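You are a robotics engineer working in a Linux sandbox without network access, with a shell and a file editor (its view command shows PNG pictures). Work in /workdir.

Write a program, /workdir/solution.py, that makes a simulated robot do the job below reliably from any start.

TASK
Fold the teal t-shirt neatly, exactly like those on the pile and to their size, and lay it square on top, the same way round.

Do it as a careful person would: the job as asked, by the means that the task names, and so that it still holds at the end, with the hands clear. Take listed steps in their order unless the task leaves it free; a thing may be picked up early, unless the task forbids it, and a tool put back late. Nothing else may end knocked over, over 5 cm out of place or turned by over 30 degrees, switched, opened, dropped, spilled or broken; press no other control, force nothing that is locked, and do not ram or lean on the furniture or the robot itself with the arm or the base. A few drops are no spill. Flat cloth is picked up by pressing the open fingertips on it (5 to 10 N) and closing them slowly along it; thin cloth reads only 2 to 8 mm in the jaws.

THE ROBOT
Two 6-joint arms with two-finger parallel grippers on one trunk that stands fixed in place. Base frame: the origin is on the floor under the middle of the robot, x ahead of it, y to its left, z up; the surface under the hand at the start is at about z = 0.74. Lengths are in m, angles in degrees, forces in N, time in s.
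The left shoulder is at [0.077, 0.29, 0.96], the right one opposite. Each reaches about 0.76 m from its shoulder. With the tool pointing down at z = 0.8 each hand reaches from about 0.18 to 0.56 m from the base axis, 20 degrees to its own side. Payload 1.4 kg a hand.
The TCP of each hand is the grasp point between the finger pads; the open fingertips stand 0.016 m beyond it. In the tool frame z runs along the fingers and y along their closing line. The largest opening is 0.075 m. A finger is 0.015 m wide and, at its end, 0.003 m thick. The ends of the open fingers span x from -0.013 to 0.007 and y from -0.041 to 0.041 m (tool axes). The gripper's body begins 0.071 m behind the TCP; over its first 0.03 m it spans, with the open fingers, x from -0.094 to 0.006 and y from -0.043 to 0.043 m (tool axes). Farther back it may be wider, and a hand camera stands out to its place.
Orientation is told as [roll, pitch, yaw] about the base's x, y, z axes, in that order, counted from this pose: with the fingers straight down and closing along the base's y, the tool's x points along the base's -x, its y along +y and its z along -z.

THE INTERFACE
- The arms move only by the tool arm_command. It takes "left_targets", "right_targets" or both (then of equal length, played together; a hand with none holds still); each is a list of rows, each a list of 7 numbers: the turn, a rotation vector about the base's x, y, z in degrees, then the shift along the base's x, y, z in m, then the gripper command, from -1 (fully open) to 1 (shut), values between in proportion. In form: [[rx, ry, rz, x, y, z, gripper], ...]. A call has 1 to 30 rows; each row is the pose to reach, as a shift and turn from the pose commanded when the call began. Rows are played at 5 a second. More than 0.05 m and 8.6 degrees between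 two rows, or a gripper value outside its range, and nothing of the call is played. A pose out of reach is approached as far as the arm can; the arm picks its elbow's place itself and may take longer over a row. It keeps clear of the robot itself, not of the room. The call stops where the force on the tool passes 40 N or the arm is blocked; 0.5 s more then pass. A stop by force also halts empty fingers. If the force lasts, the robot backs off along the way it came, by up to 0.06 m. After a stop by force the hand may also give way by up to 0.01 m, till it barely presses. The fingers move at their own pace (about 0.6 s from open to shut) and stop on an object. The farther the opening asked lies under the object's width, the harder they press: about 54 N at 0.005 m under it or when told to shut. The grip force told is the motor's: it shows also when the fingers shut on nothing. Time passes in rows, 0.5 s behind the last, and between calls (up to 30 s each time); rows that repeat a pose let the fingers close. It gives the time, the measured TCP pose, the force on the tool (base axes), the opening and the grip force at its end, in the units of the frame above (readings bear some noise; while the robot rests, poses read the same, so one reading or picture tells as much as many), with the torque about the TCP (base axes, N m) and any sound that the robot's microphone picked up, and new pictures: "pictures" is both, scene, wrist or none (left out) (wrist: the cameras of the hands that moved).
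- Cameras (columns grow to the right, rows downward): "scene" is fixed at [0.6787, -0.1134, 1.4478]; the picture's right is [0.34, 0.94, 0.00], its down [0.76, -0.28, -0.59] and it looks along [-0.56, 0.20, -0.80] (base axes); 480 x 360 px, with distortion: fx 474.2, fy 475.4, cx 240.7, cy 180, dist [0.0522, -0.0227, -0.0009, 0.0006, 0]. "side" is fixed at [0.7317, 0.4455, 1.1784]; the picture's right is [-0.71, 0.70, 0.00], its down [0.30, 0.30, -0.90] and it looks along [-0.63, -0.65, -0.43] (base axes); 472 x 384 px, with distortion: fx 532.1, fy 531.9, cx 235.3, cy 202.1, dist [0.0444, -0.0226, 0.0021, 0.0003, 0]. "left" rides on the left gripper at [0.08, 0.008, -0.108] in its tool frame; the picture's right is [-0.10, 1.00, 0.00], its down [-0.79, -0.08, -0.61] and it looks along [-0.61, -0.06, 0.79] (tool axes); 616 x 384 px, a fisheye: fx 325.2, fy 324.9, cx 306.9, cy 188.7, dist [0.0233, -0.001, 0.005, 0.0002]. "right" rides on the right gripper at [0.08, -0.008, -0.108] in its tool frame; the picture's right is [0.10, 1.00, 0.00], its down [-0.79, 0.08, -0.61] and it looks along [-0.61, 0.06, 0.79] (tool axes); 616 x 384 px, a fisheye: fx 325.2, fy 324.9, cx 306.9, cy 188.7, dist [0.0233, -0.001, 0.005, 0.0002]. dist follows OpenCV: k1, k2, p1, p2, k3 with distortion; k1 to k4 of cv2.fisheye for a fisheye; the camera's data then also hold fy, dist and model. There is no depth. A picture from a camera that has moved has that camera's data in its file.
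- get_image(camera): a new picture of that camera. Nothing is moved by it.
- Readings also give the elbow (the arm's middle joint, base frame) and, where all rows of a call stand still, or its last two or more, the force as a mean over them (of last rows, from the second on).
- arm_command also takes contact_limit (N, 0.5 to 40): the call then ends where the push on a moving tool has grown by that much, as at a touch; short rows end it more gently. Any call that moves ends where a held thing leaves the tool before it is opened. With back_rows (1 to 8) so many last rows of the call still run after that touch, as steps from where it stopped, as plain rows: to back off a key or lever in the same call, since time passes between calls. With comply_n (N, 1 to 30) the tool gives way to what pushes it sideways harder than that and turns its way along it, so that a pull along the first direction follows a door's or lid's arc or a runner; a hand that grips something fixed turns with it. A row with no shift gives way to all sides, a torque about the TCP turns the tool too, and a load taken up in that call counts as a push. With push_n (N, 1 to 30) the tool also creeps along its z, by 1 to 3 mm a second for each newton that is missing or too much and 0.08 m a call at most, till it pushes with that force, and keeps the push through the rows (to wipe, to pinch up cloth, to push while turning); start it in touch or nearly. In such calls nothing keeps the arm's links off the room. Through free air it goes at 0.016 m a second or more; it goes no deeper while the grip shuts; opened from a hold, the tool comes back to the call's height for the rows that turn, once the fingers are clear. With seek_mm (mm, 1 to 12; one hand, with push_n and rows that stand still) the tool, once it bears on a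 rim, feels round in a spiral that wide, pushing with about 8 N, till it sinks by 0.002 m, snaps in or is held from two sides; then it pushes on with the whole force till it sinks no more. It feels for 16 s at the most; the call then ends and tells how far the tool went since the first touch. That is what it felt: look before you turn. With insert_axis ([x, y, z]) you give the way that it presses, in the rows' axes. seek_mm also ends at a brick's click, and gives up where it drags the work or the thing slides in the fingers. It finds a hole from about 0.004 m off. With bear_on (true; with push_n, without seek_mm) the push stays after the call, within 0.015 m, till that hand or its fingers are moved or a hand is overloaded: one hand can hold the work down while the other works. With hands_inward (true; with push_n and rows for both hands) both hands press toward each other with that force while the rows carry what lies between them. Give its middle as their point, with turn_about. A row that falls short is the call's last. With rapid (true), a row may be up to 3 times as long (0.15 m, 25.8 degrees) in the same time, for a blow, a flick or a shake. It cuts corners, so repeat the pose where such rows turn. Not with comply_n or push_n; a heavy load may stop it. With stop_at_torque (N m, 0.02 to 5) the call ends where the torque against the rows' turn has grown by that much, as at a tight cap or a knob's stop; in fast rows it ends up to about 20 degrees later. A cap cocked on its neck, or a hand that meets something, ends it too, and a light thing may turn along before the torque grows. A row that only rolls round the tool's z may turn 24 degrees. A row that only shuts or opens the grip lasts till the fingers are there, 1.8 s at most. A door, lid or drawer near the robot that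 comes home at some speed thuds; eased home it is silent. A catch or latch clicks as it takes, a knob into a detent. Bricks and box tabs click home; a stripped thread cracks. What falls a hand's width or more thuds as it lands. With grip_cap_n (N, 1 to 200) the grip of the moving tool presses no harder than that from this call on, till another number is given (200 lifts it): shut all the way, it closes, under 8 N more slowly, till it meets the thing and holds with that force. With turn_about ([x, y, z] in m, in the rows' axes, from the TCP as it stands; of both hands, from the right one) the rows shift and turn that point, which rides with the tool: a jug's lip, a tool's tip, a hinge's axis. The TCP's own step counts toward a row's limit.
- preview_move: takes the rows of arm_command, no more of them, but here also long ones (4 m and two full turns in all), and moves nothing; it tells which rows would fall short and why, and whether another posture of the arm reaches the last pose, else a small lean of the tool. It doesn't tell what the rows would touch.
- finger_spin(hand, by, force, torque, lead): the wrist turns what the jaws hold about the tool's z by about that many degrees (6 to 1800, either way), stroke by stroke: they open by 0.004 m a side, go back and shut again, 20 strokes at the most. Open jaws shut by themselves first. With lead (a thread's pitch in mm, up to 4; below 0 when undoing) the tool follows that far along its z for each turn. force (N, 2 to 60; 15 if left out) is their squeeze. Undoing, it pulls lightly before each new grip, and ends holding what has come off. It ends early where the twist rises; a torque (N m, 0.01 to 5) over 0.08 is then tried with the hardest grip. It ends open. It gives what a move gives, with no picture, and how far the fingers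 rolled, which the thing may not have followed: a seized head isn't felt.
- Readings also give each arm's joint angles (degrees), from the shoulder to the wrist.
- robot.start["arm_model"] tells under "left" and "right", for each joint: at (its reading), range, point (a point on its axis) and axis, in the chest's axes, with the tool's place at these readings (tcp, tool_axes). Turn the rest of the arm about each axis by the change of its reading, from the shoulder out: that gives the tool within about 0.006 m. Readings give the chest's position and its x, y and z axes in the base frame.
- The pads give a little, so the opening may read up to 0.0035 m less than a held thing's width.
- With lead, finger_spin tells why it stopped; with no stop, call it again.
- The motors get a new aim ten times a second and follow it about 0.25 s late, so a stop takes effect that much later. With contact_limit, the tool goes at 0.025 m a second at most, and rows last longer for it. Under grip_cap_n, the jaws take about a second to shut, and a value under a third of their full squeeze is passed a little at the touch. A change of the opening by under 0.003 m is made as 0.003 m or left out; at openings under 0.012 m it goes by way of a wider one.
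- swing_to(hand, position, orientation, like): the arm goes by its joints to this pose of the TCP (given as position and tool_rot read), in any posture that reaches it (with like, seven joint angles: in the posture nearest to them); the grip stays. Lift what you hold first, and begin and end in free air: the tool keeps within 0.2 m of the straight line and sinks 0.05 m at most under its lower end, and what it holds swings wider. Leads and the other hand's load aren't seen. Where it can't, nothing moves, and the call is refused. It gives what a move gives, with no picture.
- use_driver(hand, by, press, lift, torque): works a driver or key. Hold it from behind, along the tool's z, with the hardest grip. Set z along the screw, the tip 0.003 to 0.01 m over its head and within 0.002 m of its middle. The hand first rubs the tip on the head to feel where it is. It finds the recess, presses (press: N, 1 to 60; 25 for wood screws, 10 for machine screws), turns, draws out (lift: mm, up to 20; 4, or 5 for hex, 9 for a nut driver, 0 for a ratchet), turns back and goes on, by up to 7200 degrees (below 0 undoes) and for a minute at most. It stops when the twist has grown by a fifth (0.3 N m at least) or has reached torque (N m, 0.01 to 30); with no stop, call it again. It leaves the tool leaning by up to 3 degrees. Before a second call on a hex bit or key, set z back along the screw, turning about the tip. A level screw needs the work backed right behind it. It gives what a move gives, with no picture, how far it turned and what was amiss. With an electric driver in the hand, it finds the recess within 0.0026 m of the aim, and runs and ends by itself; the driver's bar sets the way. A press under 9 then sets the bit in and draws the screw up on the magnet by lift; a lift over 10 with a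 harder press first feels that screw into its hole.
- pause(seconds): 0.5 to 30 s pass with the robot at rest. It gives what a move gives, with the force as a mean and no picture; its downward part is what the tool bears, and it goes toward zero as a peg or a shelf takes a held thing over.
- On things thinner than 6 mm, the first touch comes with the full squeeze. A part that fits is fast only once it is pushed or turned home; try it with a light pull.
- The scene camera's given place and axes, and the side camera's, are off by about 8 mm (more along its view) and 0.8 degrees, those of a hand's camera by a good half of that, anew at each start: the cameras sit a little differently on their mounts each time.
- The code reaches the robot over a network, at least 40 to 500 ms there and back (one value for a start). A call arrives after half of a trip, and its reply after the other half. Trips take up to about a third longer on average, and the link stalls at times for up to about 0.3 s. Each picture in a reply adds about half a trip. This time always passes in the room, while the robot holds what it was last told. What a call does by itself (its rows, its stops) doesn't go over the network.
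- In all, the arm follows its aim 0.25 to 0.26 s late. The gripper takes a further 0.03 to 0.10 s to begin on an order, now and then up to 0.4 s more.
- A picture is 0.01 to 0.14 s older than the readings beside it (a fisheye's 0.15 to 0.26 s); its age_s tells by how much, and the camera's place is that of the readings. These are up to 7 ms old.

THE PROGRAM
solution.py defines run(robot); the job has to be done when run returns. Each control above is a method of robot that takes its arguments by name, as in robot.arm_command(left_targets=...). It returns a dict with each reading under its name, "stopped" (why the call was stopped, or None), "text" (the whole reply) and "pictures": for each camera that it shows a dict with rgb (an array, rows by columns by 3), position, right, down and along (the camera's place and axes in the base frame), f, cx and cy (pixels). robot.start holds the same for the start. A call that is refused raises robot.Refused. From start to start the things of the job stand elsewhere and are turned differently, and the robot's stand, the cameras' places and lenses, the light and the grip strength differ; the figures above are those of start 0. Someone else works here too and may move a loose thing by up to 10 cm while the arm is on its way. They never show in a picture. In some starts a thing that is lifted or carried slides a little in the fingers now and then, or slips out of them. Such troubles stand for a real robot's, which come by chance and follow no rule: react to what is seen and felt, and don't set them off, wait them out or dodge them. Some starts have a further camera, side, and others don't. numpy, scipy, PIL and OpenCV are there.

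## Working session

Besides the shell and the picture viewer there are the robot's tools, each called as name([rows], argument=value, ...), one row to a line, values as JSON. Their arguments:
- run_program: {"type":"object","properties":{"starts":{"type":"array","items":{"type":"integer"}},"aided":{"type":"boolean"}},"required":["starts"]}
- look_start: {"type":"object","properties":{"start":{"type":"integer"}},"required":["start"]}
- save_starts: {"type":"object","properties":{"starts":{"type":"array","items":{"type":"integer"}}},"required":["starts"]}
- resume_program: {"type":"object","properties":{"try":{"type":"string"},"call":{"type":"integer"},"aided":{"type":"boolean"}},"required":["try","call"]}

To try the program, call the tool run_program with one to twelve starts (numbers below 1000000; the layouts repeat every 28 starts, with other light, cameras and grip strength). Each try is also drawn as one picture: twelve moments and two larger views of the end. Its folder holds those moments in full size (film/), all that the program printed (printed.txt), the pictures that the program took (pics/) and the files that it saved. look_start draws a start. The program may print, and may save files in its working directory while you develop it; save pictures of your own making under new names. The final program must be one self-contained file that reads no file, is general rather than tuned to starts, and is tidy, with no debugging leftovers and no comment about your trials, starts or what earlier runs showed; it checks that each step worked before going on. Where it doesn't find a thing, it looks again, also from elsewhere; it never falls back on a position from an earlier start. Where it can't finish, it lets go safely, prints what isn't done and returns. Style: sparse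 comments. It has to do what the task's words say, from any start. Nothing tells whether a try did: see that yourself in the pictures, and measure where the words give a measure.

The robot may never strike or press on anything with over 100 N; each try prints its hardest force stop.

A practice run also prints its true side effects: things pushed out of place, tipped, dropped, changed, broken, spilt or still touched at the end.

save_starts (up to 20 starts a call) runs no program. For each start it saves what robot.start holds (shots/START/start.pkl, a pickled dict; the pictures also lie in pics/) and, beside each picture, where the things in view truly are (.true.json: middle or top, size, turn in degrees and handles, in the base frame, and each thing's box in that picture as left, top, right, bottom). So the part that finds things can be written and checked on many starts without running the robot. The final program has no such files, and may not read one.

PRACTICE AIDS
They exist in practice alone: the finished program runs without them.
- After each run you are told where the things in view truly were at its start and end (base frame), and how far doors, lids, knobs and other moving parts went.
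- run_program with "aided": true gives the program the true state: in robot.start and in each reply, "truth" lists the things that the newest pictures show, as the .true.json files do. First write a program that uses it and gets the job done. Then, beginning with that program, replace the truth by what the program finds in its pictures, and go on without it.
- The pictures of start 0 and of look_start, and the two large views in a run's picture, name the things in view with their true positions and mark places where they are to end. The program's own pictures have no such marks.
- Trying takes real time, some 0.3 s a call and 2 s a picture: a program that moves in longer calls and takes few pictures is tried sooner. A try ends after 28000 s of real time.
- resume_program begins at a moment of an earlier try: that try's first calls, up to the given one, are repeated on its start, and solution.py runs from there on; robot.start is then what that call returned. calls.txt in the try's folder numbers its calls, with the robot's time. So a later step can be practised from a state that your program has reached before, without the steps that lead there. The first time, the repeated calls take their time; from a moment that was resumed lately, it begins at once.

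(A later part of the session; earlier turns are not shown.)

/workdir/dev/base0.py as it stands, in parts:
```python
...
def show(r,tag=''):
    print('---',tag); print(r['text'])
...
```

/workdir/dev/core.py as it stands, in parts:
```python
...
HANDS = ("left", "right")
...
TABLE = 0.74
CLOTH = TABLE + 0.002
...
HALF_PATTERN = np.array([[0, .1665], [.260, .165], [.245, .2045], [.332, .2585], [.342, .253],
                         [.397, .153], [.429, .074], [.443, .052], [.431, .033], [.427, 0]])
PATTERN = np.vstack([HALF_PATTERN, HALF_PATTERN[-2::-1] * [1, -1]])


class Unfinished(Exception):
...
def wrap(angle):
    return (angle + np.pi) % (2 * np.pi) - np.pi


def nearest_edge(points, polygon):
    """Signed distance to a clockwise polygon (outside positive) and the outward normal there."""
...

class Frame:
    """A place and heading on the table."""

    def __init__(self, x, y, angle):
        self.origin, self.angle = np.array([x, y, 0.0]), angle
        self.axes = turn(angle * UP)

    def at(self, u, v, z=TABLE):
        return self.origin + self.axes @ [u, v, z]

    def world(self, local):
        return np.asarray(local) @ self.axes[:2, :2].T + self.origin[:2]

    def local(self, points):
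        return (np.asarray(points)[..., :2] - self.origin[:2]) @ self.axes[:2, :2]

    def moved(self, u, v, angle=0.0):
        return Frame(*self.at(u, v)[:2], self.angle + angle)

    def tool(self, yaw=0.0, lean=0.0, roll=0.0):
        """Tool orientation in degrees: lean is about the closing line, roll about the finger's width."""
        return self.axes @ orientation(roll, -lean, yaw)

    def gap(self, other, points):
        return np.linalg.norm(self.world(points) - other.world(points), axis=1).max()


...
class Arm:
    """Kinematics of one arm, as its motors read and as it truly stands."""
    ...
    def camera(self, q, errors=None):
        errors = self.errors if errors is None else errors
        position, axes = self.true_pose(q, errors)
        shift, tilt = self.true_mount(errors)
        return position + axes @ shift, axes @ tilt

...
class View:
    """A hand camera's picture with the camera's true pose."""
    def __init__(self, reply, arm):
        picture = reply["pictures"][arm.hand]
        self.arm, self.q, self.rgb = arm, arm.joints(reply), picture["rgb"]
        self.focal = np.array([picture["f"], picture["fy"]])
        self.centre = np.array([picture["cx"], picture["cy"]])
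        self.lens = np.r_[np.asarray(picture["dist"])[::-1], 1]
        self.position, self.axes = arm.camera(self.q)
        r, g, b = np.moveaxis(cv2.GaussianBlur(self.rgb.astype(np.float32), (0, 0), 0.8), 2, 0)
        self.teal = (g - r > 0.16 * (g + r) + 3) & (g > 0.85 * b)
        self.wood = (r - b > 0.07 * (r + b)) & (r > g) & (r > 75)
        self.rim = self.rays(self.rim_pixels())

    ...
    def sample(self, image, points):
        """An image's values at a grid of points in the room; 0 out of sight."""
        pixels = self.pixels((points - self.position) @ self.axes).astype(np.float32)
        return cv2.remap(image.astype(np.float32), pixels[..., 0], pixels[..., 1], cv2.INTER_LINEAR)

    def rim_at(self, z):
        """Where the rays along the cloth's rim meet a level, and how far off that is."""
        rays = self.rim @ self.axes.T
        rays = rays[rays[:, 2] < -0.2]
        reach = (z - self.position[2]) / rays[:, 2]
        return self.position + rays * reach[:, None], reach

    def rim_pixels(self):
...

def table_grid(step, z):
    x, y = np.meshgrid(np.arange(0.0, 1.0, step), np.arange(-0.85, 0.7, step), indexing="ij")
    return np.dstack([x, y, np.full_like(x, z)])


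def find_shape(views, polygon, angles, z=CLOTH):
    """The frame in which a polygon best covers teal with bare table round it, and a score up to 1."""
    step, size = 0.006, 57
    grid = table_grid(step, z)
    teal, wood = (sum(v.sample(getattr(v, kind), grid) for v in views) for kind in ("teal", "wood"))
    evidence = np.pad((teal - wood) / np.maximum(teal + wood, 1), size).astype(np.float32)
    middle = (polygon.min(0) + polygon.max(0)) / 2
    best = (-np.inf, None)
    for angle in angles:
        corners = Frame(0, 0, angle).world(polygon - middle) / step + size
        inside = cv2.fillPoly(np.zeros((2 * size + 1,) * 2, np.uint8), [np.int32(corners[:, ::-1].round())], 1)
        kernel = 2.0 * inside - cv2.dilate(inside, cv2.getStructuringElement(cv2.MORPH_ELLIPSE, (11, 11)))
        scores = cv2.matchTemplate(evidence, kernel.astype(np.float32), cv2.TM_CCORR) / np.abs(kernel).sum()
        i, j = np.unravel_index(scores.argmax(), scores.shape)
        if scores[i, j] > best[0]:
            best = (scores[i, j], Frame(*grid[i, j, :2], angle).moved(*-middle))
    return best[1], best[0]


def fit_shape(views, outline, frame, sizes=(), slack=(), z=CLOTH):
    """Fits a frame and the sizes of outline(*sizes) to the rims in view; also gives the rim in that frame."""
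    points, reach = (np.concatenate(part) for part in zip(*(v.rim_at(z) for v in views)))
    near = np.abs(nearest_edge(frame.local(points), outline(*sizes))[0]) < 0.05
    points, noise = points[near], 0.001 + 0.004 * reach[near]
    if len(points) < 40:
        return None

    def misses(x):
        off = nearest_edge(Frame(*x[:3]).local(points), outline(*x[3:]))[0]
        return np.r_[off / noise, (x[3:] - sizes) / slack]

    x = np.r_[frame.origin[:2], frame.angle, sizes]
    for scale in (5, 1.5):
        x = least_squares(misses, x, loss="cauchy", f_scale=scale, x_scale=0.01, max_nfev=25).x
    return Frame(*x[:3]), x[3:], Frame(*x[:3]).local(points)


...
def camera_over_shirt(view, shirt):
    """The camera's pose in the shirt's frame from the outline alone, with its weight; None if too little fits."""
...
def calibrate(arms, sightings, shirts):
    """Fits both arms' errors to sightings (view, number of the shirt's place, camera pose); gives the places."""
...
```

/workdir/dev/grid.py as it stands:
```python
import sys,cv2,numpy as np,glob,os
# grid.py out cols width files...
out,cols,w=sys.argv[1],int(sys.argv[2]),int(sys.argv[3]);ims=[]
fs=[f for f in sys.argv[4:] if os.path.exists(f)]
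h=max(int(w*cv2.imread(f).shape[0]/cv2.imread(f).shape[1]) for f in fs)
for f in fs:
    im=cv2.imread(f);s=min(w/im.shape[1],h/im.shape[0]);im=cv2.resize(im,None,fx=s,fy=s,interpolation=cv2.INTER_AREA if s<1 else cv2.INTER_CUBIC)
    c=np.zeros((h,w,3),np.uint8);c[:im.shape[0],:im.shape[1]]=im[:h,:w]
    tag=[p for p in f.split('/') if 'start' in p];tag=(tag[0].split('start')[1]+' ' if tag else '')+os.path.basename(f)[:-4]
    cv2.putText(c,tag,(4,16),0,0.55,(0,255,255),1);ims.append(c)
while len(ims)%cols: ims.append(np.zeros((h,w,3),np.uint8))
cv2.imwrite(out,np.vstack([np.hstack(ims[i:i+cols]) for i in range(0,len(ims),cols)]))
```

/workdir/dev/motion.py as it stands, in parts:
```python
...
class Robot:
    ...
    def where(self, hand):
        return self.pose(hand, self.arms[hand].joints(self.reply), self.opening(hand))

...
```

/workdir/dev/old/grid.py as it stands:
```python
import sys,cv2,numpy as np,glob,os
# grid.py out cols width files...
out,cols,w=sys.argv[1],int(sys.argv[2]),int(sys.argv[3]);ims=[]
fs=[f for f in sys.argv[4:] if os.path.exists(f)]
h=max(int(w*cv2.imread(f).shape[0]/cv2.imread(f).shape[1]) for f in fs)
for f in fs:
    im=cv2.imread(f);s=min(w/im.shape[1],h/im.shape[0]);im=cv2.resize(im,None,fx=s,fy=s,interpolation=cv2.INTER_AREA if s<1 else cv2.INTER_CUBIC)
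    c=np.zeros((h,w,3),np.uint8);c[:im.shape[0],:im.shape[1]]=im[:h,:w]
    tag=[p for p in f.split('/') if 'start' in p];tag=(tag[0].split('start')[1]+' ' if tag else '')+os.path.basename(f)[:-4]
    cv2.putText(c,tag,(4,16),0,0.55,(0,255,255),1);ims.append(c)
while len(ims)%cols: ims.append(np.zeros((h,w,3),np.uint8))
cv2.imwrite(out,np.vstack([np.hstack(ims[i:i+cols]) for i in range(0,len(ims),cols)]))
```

```bash
cd /workdir/dev; python3 - <<'E'
s=open('core.py').read()
s=s.replace('''        self.wood = (r - b > 0.07 * (r + b)) & (r > g) & (r > 75)
''','''        self.grey, self.warmth = (r + g + b) / 3, (r - b) / (r + b + 1)
        self.wood = (self.warmth > 0.07) & (r > g) & (r > 45)
''')
s=s.replace('''    def rim_at(self, z):
        """Where the rays along the cloth's rim meet a level, and how far off that is."""
        rays = self.rim @ self.axes.T
        rays = rays[rays[:, 2] < -0.2]
        reach = (z - self.position[2]) / rays[:, 2]
        return self.position + rays * reach[:, None], reach
''','''    def rim_at(self, z):
        """Where the rays along the cloth's rim meet a level, and the way there from the camera."""
        rays = self.rim @ self.axes.T
        rays = rays[rays[:, 2] < -0.2]
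        way = rays * (z - self.position[2]) / rays[:, 2:]
        return self.position + way, way
''')
s=s.replace('''def find_shape(views, polygon, angles, z=CLOTH):''','''def covered(grid, polygon, margin=0.0):
    return nearest_edge(grid[..., :2].reshape(-1, 2), polygon)[0].reshape(grid.shape[:-1]) < margin


def find_shape(views, polygon, angles, z=CLOTH, leave_out=None):''')
s=s.replace('''    evidence = np.pad((teal - wood) / np.maximum(teal + wood, 1), size).astype(np.float32)
''','''    evidence = (teal - wood) / np.maximum(teal + wood, 1)
    if leave_out is not None:
        evidence[covered(grid, leave_out, 0.02)] = -1
    evidence = np.pad(evidence, size).astype(np.float32)
''')
s=s.replace('''def fit_shape(views, outline, frame, sizes=(), slack=(), z=CLOTH):
    """Fits a frame and the sizes of outline(*sizes) to the rims in view; also gives the rim in that frame."""
    points, reach = (np.concatenate(part) for part in zip(*(v.rim_at(z) for v in views)))
    near = np.abs(nearest_edge(frame.local(points), outline(*sizes))[0]) < 0.05
    points, noise = points[near], 0.001 + 0.004 * reach[near]
''','''def fit_shape(views, outline, frame, sizes=(), slack=(), z=CLOTH, top_only=False):
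    """Fits a frame and the sizes of outline(*sizes) to the rims in view; also gives the rim in that frame."""
    points, way = (np.concatenate(part) for part in zip(*(v.rim_at(z) for v in views)))
    off, outward = nearest_edge(frame.local(points), outline(*sizes))
    near = np.abs(off) < 0.05
    if top_only:
        near &= (outward * (way @ frame.axes)[:, :2]).sum(1) > 0.03
    points, noise = points[near], 0.001 + 0.004 * np.linalg.norm(way[near], axis=1)
''')
s=s.replace('''class Frame:''','''def box(length, width):
    return np.array([[0, width / 2], [length, width / 2], [length, -width / 2], [0, -width / 2]])


class Frame:''')
s=s.replace('''    def moved(self,''','''    def grid(self, u, v, z):
        u, v = np.meshgrid(u, v, indexing="ij")
        return np.dstack([self.world(np.dstack([u, v])), np.full_like(u, z)])

    def moved(self,''')
s=s.replace('''def table_grid(step, z):
    x, y = np.meshgrid(np.arange(0.0, 1.0, step), np.arange(-0.85, 0.7, step), indexing="ij")
    return np.dstack([x, y, np.full_like(x, z)])
''','''def table_grid(step, z):
    return Frame(0, 0, 0).grid(np.arange(0, 1, step), np.arange(-0.85, 0.85, step), z)
''')
s=s.replace('''PATTERN = np.vstack([HALF_PATTERN, HALF_PATTERN[-2::-1] * [1, -1]])
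''','''PATTERN = np.vstack([HALF_PATTERN, HALF_PATTERN[-2::-1] * [1, -1]])
FOLDED = np.array([0.23, 0.19])
''')
open('core.py','w').write(s)
E
cat > pile.py <<'E'


# ---------------------------------------------------------------- the pile and the table

class Pile:
    """The pile's top shirt: a frame at the middle of its lower fold that points to the collar, its size and height."""

    def __init__(self, frame, size, top):
        self.frame, self.size, self.top = frame, size, top
        self.middle = frame.at(size[0] / 2, 0, top)
        self.outline = frame.world(box(*size))
        self.hand = "left" if self.middle[1] > 0 else "right"


def print_on(view, points):
    """Where white print shows among points on teal cloth."""
    red = view.sample(view.rgb[..., 0], points)
    return (red > 2 * np.median(red) + 15) & (view.sample(view.warmth, points) < 0.8 * np.median(view.warmth[view.wood]))


def measure_pile(views, middle):
    """The pile from two views down on it; None if it does not show."""
    span = np.arange(-0.07, 0.07, 0.002)

    def likeness(z):
        a, b = (v.sample(v.grey, Frame(*middle[:2], 0).grid(span, span, z)) for v in views)
        both = (a > 0) & (b > 0)
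        return np.corrcoef(a[both], b[both])[0, 1] if both.mean() > 0.2 else -1

    top = max(np.arange(TABLE + 0.01, TABLE + 0.16, 0.002), key=likeness)
    rest = Frame(*middle[:2], 0).world(box(1.2, 1.2))
    frame, score = find_shape(views, box(*FOLDED), np.radians(np.arange(-90, 90, 4)), top - 0.01, around=middle)
    fit = fit_shape(views, box, frame, FOLDED, (0.003, 0.003), top - 0.006, top_only=True)
    if score < 0.5 or fit is None:
        return None
    frame, size, _ = fit
    u = np.arange(0.015, size[0] - 0.015, 0.002)
    ink = sum(print_on(v, frame.grid(u, span, top)) for v in views).sum(1)
    if ink @ (u - size[0] / 2) > 0:
        frame = frame.moved(size[0], 0, np.pi)
    return Pile(frame, size, top), score, ink @ (u - size[0] / 2) / ink.sum(), likeness(top)


def table_map(views, shirt):
    """Grid points and how far inside the table's top each lies."""
    grid, votes = table_grid(0.005, TABLE), 0
    for view in views:
        warm = view.warmth > 0.6 * np.percentile(view.warmth[view.wood], 75)
        kind = np.where(view.teal, 1, np.where(warm, 1, -1) * (view.grey > 70))
        votes = votes + view.sample(kind, grid) / np.linalg.norm(grid - view.position, axis=2) ** 3
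    top = cv2.morphologyEx(np.uint8((votes > 0) | covered(grid, shirt.world(PATTERN))), cv2.MORPH_CLOSE, np.ones((5, 5), np.uint8))
    return grid, 0.005 * cv2.distanceTransform(top, cv2.DIST_L2, 3)
E
python3 - <<'E'
s=open('/workdir/dev/core.py').read()
s=s.replace('z=CLOTH, leave_out=None):','z=CLOTH, around=None, leave_out=None):')
s=s.replace('''    if leave_out is not None:''','''    if around is not None:
        evidence[np.linalg.norm(grid[..., :2] - around[:2], axis=2) > 0.24] = -1
    if leave_out is not None:''')
open('/workdir/dev/core.py','w').write(s)
E
cat > replay.py <<'E'
import pickle,glob,sys,time
exec(''.join(open('/workdir/dev/'+n).read() for n in ('core.py','motion.py','survey.py','pile.py')))
np.set_printoptions(suppress=True,linewidth=200,precision=1)
def load(d):
    log=pickle.load(open(d+'/log.pkl','rb'));st=log[0][2];arms={h:Arm(st,h) for h in HANDS}
    R=[r for _,_,r in log if r.get('pictures')]
    mk=lambda rs:[View(r,arms[h]) for r in rs for h in HANDS if h in r['pictures']]
    V=mk(R[:6]);shirt,_=find_shape(V[:2],PATTERN,np.radians(np.arange(-30,30,6)))
    S=[(v,0,camera_over_shirt(v,shirt)) for v in V];(shirt,),w=calibrate(arms,[s for s in S if s[2]],[shirt])
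    return log,arms,shirt,[mk([r]) for r in R]
def ptruth(log):
    t=max([t for _,_,r in log for t in r.get('truth') or [] if t['name'].startswith('folded')],key=lambda t:t['centre'][2])
    return Frame(*t['centre'][:2],np.radians(t['yaw']+90))
E
cat > t9.py <<'E'
from replay import *
ims=[]
for s in range(10):
    log,arms,shirt,VV=load(f'../runs/018_start{s}');T=ptruth(log);V=sum(VV[:7],[])
    t=time.time()
    f,sc=find_shape(V,box(*FOLDED),np.radians(np.arange(-90,90,10)),TABLE+0.04,leave_out=shirt.world(PATTERN));m=f.at(0.115,0)
    p,score,ink,lk=measure_pile(VV[7]+VV[8],m)
    grid,d=table_map(V,shirt)
    print(s,'coarse %.2f'%sc,T.local(m)*1e3,'fine %.2f ink %.3f lk %.2f'%(score,ink,lk),T.local(p.middle)*1e3,'%.1f'%np.degrees(wrap(p.frame.angle-T.angle)),p.size*1e3,'%.3f'%p.top,'edge',[round(grid[np.argmax(d[:,j]>0.02),j,0]-0.02,3) for j in (140,170,200)],'t %.1f'%(time.time()-t))
    im=np.dstack([np.clip(d*4000,0,200)+(d>0)*50]*3).astype(np.uint8);im[covered(grid,shirt.world(PATTERN))]=(200,200,0);im[covered(grid,p.outline)]=(0,0,200)
    g=p.frame.grid(np.arange(0.26,-0.03,-0.00145)[:200],np.arange(0.13,-0.13,-0.00145),p.top)
    tv=[]
    for v in VV[7]+VV[8]:
        a=v.sample(v.rgb,g).astype(np.uint8)[:,:,::-1].copy();cv2.polylines(a,[np.int32(np.c_[0.13-box(*p.size)[:,1],0.26-box(*p.size)[:,0]]/0.00145)],True,(0,0,255));tv.append(a)
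    ims.append(np.hstack([im[::-1,::-1][:,50:]]+tv))
cv2.imwrite('/tmp/g.png',np.vstack([np.hstack(ims[i:i+2]) for i in range(0,10,2)]))
E
python3 t9.py; grep -h -E 'calib|!' ../runs/018*/trace.txt | cut -c1-150
```

```text
0 coarse 0.58 [-5.6 20.5] fine 0.70 ink -0.035 lk 0.95 [-9.7  1.9] 1.2 [210.2 177.6] 0.794 edge [np.float64(0.15), np.float64(0.15), np.float64(0.15)] t 0.6
1 coarse 0.73 [-7.1 -1.5] fine 0.70 ink -0.039 lk 0.89 [-2.3  1.2] 1.2 [210.5 181.1] 0.796 edge [np.float64(0.2), np.float64(0.2), np.float64(0.2)] t 0.5
2 coarse 0.74 [-5.2  3.7] fine 0.67 ink -0.035 lk 0.95 [3.5 0.5] 1.0 [204.6 178.6] 0.806 edge [np.float64(0.255), np.float64(0.255), np.float64(0.255)] t 0.5
3 coarse 0.62 [-5.3  4.2] fine 0.68 ink -0.035 lk 0.95 [1.4 0.9] 1.8 [205.  178.7] 0.800 edge [np.float64(0.135), np.float64(0.15), np.float64(0.155)] t 0.5
4 coarse 0.68 [-7.4  3.6] fine 0.71 ink -0.036 lk 0.88 [-7.3  2.5] 1.6 [207.1 178.5] 0.796 edge [np.float64(0.195), np.float64(0.195), np.float64(0.195)] t 0.6
5 coarse 0.73 [-9.9  1.8] fine 0.72 ink -0.036 lk 0.89 [-10.9   0.1] 1.6 [208.  177.6] 0.794 edge [np.float64(0.15), np.float64(0.15), np.float64(0.15)] t 0.5
6 coarse 0.68 [-20.8   3.2] fine 0.64 ink -0.035 lk 0.87 [-11.9   4.5] 1.0 [207.5 178.2] 0.796 edge [np.float64(0.19), np.float64(0.19), np.float64(0.19)] t 0.6
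7 coarse 0.77 [-17.5  -5.2] fine 0.70 ink -0.037 lk 0.95 [-12.2  -3.7] 0.8 [209.  179.5] 0.798 edge [np.float64(0.14), np.float64(0.145), np.float64(0.145)] t 0.5
8 coarse 0.73 [-11.9  -8.7] fine 0.63 ink -0.035 lk 0.87 [-10.5  -4.6] -0.4 [202.5 178.6] 0.806 edge [np.float64(0.195), np.float64(0.2), np.float64(0.195)] t 0.6
9 coarse 0.67 [-19.7   3.3] fine 0.67 ink -0.034 lk 0.97 [-13.9  -4. ] 0.0 [204.3 177.7] 0.800 edge [np.float64(0.19), np.float64(0.19), np.float64(0.19)] t 0.5
calib 0.874018718234461 12 [1.4 1.9 1.5 2.  1.4 1.5 4.2 3.9 7.3 5.1 2.3 2.4]
calib 0.7810398930865805 12 [0.8 2.1 2.  0.6 1.8 1.2 3.6 2.5 8.3 3.  2.1 1.6]
calib 0.6541469626511589 12 [1.1 1.7 1.9 0.9 0.9 5.3 1.9 1.8 1.9 1.1 1.3]
calib 0.8297667667562574 12 [1.5 1.3 1.7 1.5 1.4 1.9 4.8 5.  8.  4.9 2.4 2.1]
calib 0.7963844221138502 12 [1.  2.3 1.4 1.8 1.5 2.8 1.2 3.4 2.1 4.9 1.5 2.8]
calib 0.9405481578837132 12 [1.3 2.4 1.5 1.5 2.1 2.5 1.8 2.4 2.9 4.4 2.4 3.3]
calib 0.8169193480774037 12 [1.8 1.4 1.1 1.4 3.9 1.6 3.1 1.7 3.3 1.8 2.2 2.6]
calib 0.7799816496787874 12 [1.  1.  2.7 1.5 1.9 1.7 5.6 3.3 7.9 5.  2.1 2. ]
calib 0.7777064428252765 12 [1.5 1.2 1.3 1.4 2.  1.8 3.3 2.9 3.3 4.  2.7 1.6]
calib 0.7693377601128979 12 [2.  1.2 1.8 1.5 2.4 2.7 4.7 9.9 4.  1.8 2. ]
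```

View /tmp/g.png

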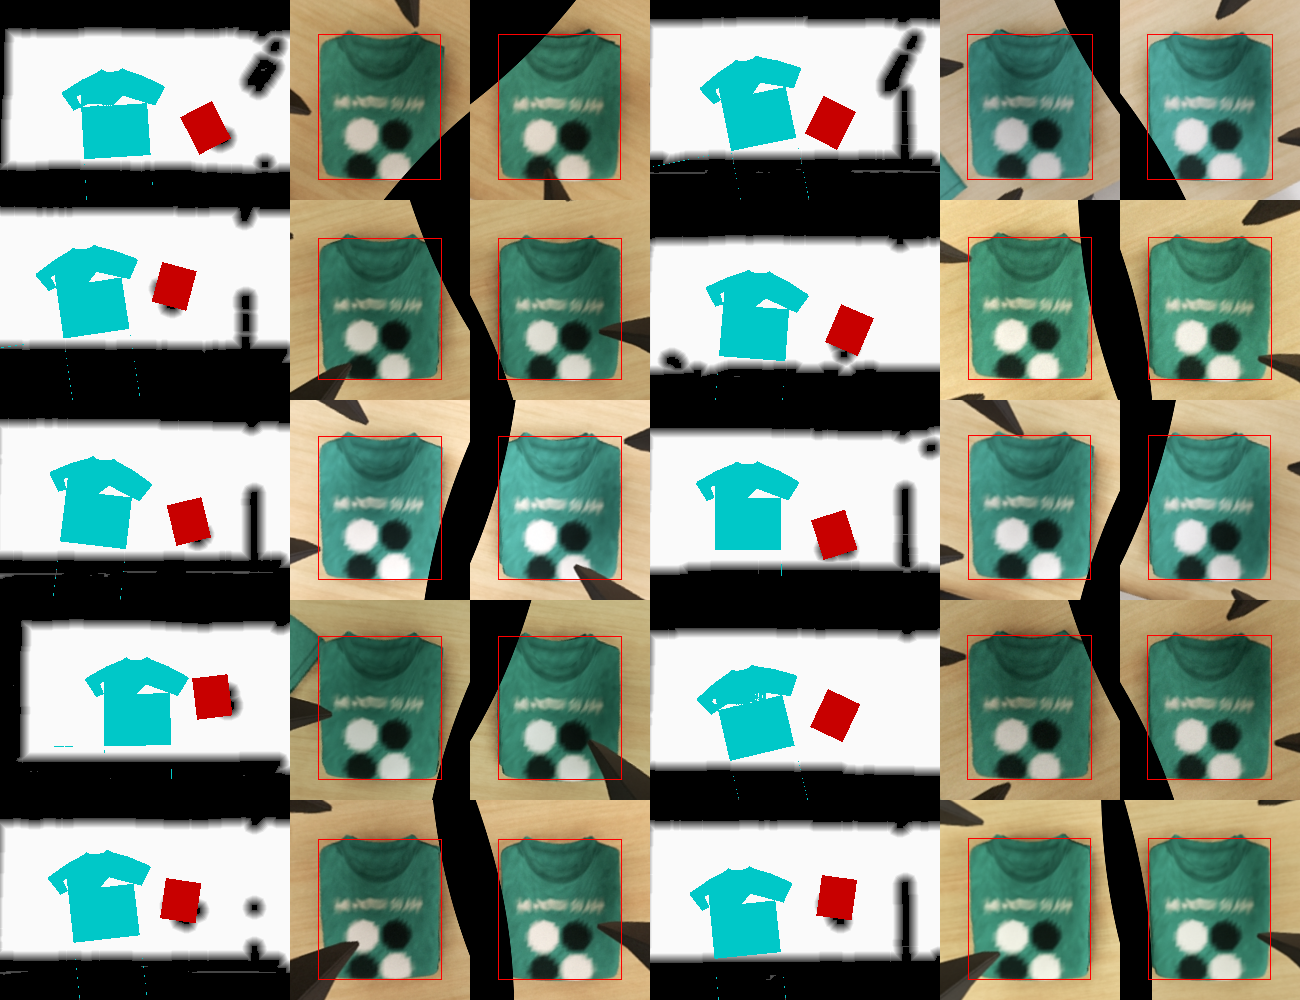

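```bash
cd /workdir/runs; python3 ../dev/grid.py /tmp/g.png 6 310 $(for s in 45 101 129 157; do for f in b2 b3 c1 c2 c3 c4; do echo 016_start$s/$f.png; done; done); python3 - <<'E'
import pickle
log=pickle.load(open('/workdir/runs/016_start157/log.pkl','rb'))
print([t for t in log[-1][2]['truth']][:2]); print(log[-1][2].keys())
E
```

```text
[{'name': 'teal t-shirt', 'centre': [0.378, -0.459, 0.82], 'corners': [[0.302, -0.565, 0.812], [0.51, -0.5, 0.804], [0.466, -0.355, 0.81], [0.277, -0.397, 0.82]], 'top_z': 0.845, 'own_corners': [[0.47, -0.376, 0.808], [0.444, -0.485, 0.812], [0.41, -0.421, 0.822], [0.426, -0.5, 0.823]], 'lies_open': 0.26, 'neck': [0.495, -0.43, 0.821]}, {'name': 'folded teal t-shirt', 'centre': [0.407, -0.444, 0.792], 'size': [0.189, 0.229, 0.021], 'yaw': -76.0, 'tilt': 0, 'foot_top_z': [0.782, 0.802]}]
dict_keys(['stopped', 'text', 't', 'left_position', 'left_tool_rot', 'left_contact_force', 'left_mean force', 'left_wrist_torque', 'left_gripper_width', 'left_grip_force', 'left_joint angles', 'left_elbow', 'right_position', 'right_tool_rot', 'right_contact_force', 'right_mean force', 'right_wrist_torque', 'right_gripper_width', 'right_grip_force', 'right_joint angles', 'right_elbow', "right joints allow a turn about the tool's z of", 'chest position', 'chest axes', 'truth', 'pictures'])
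```

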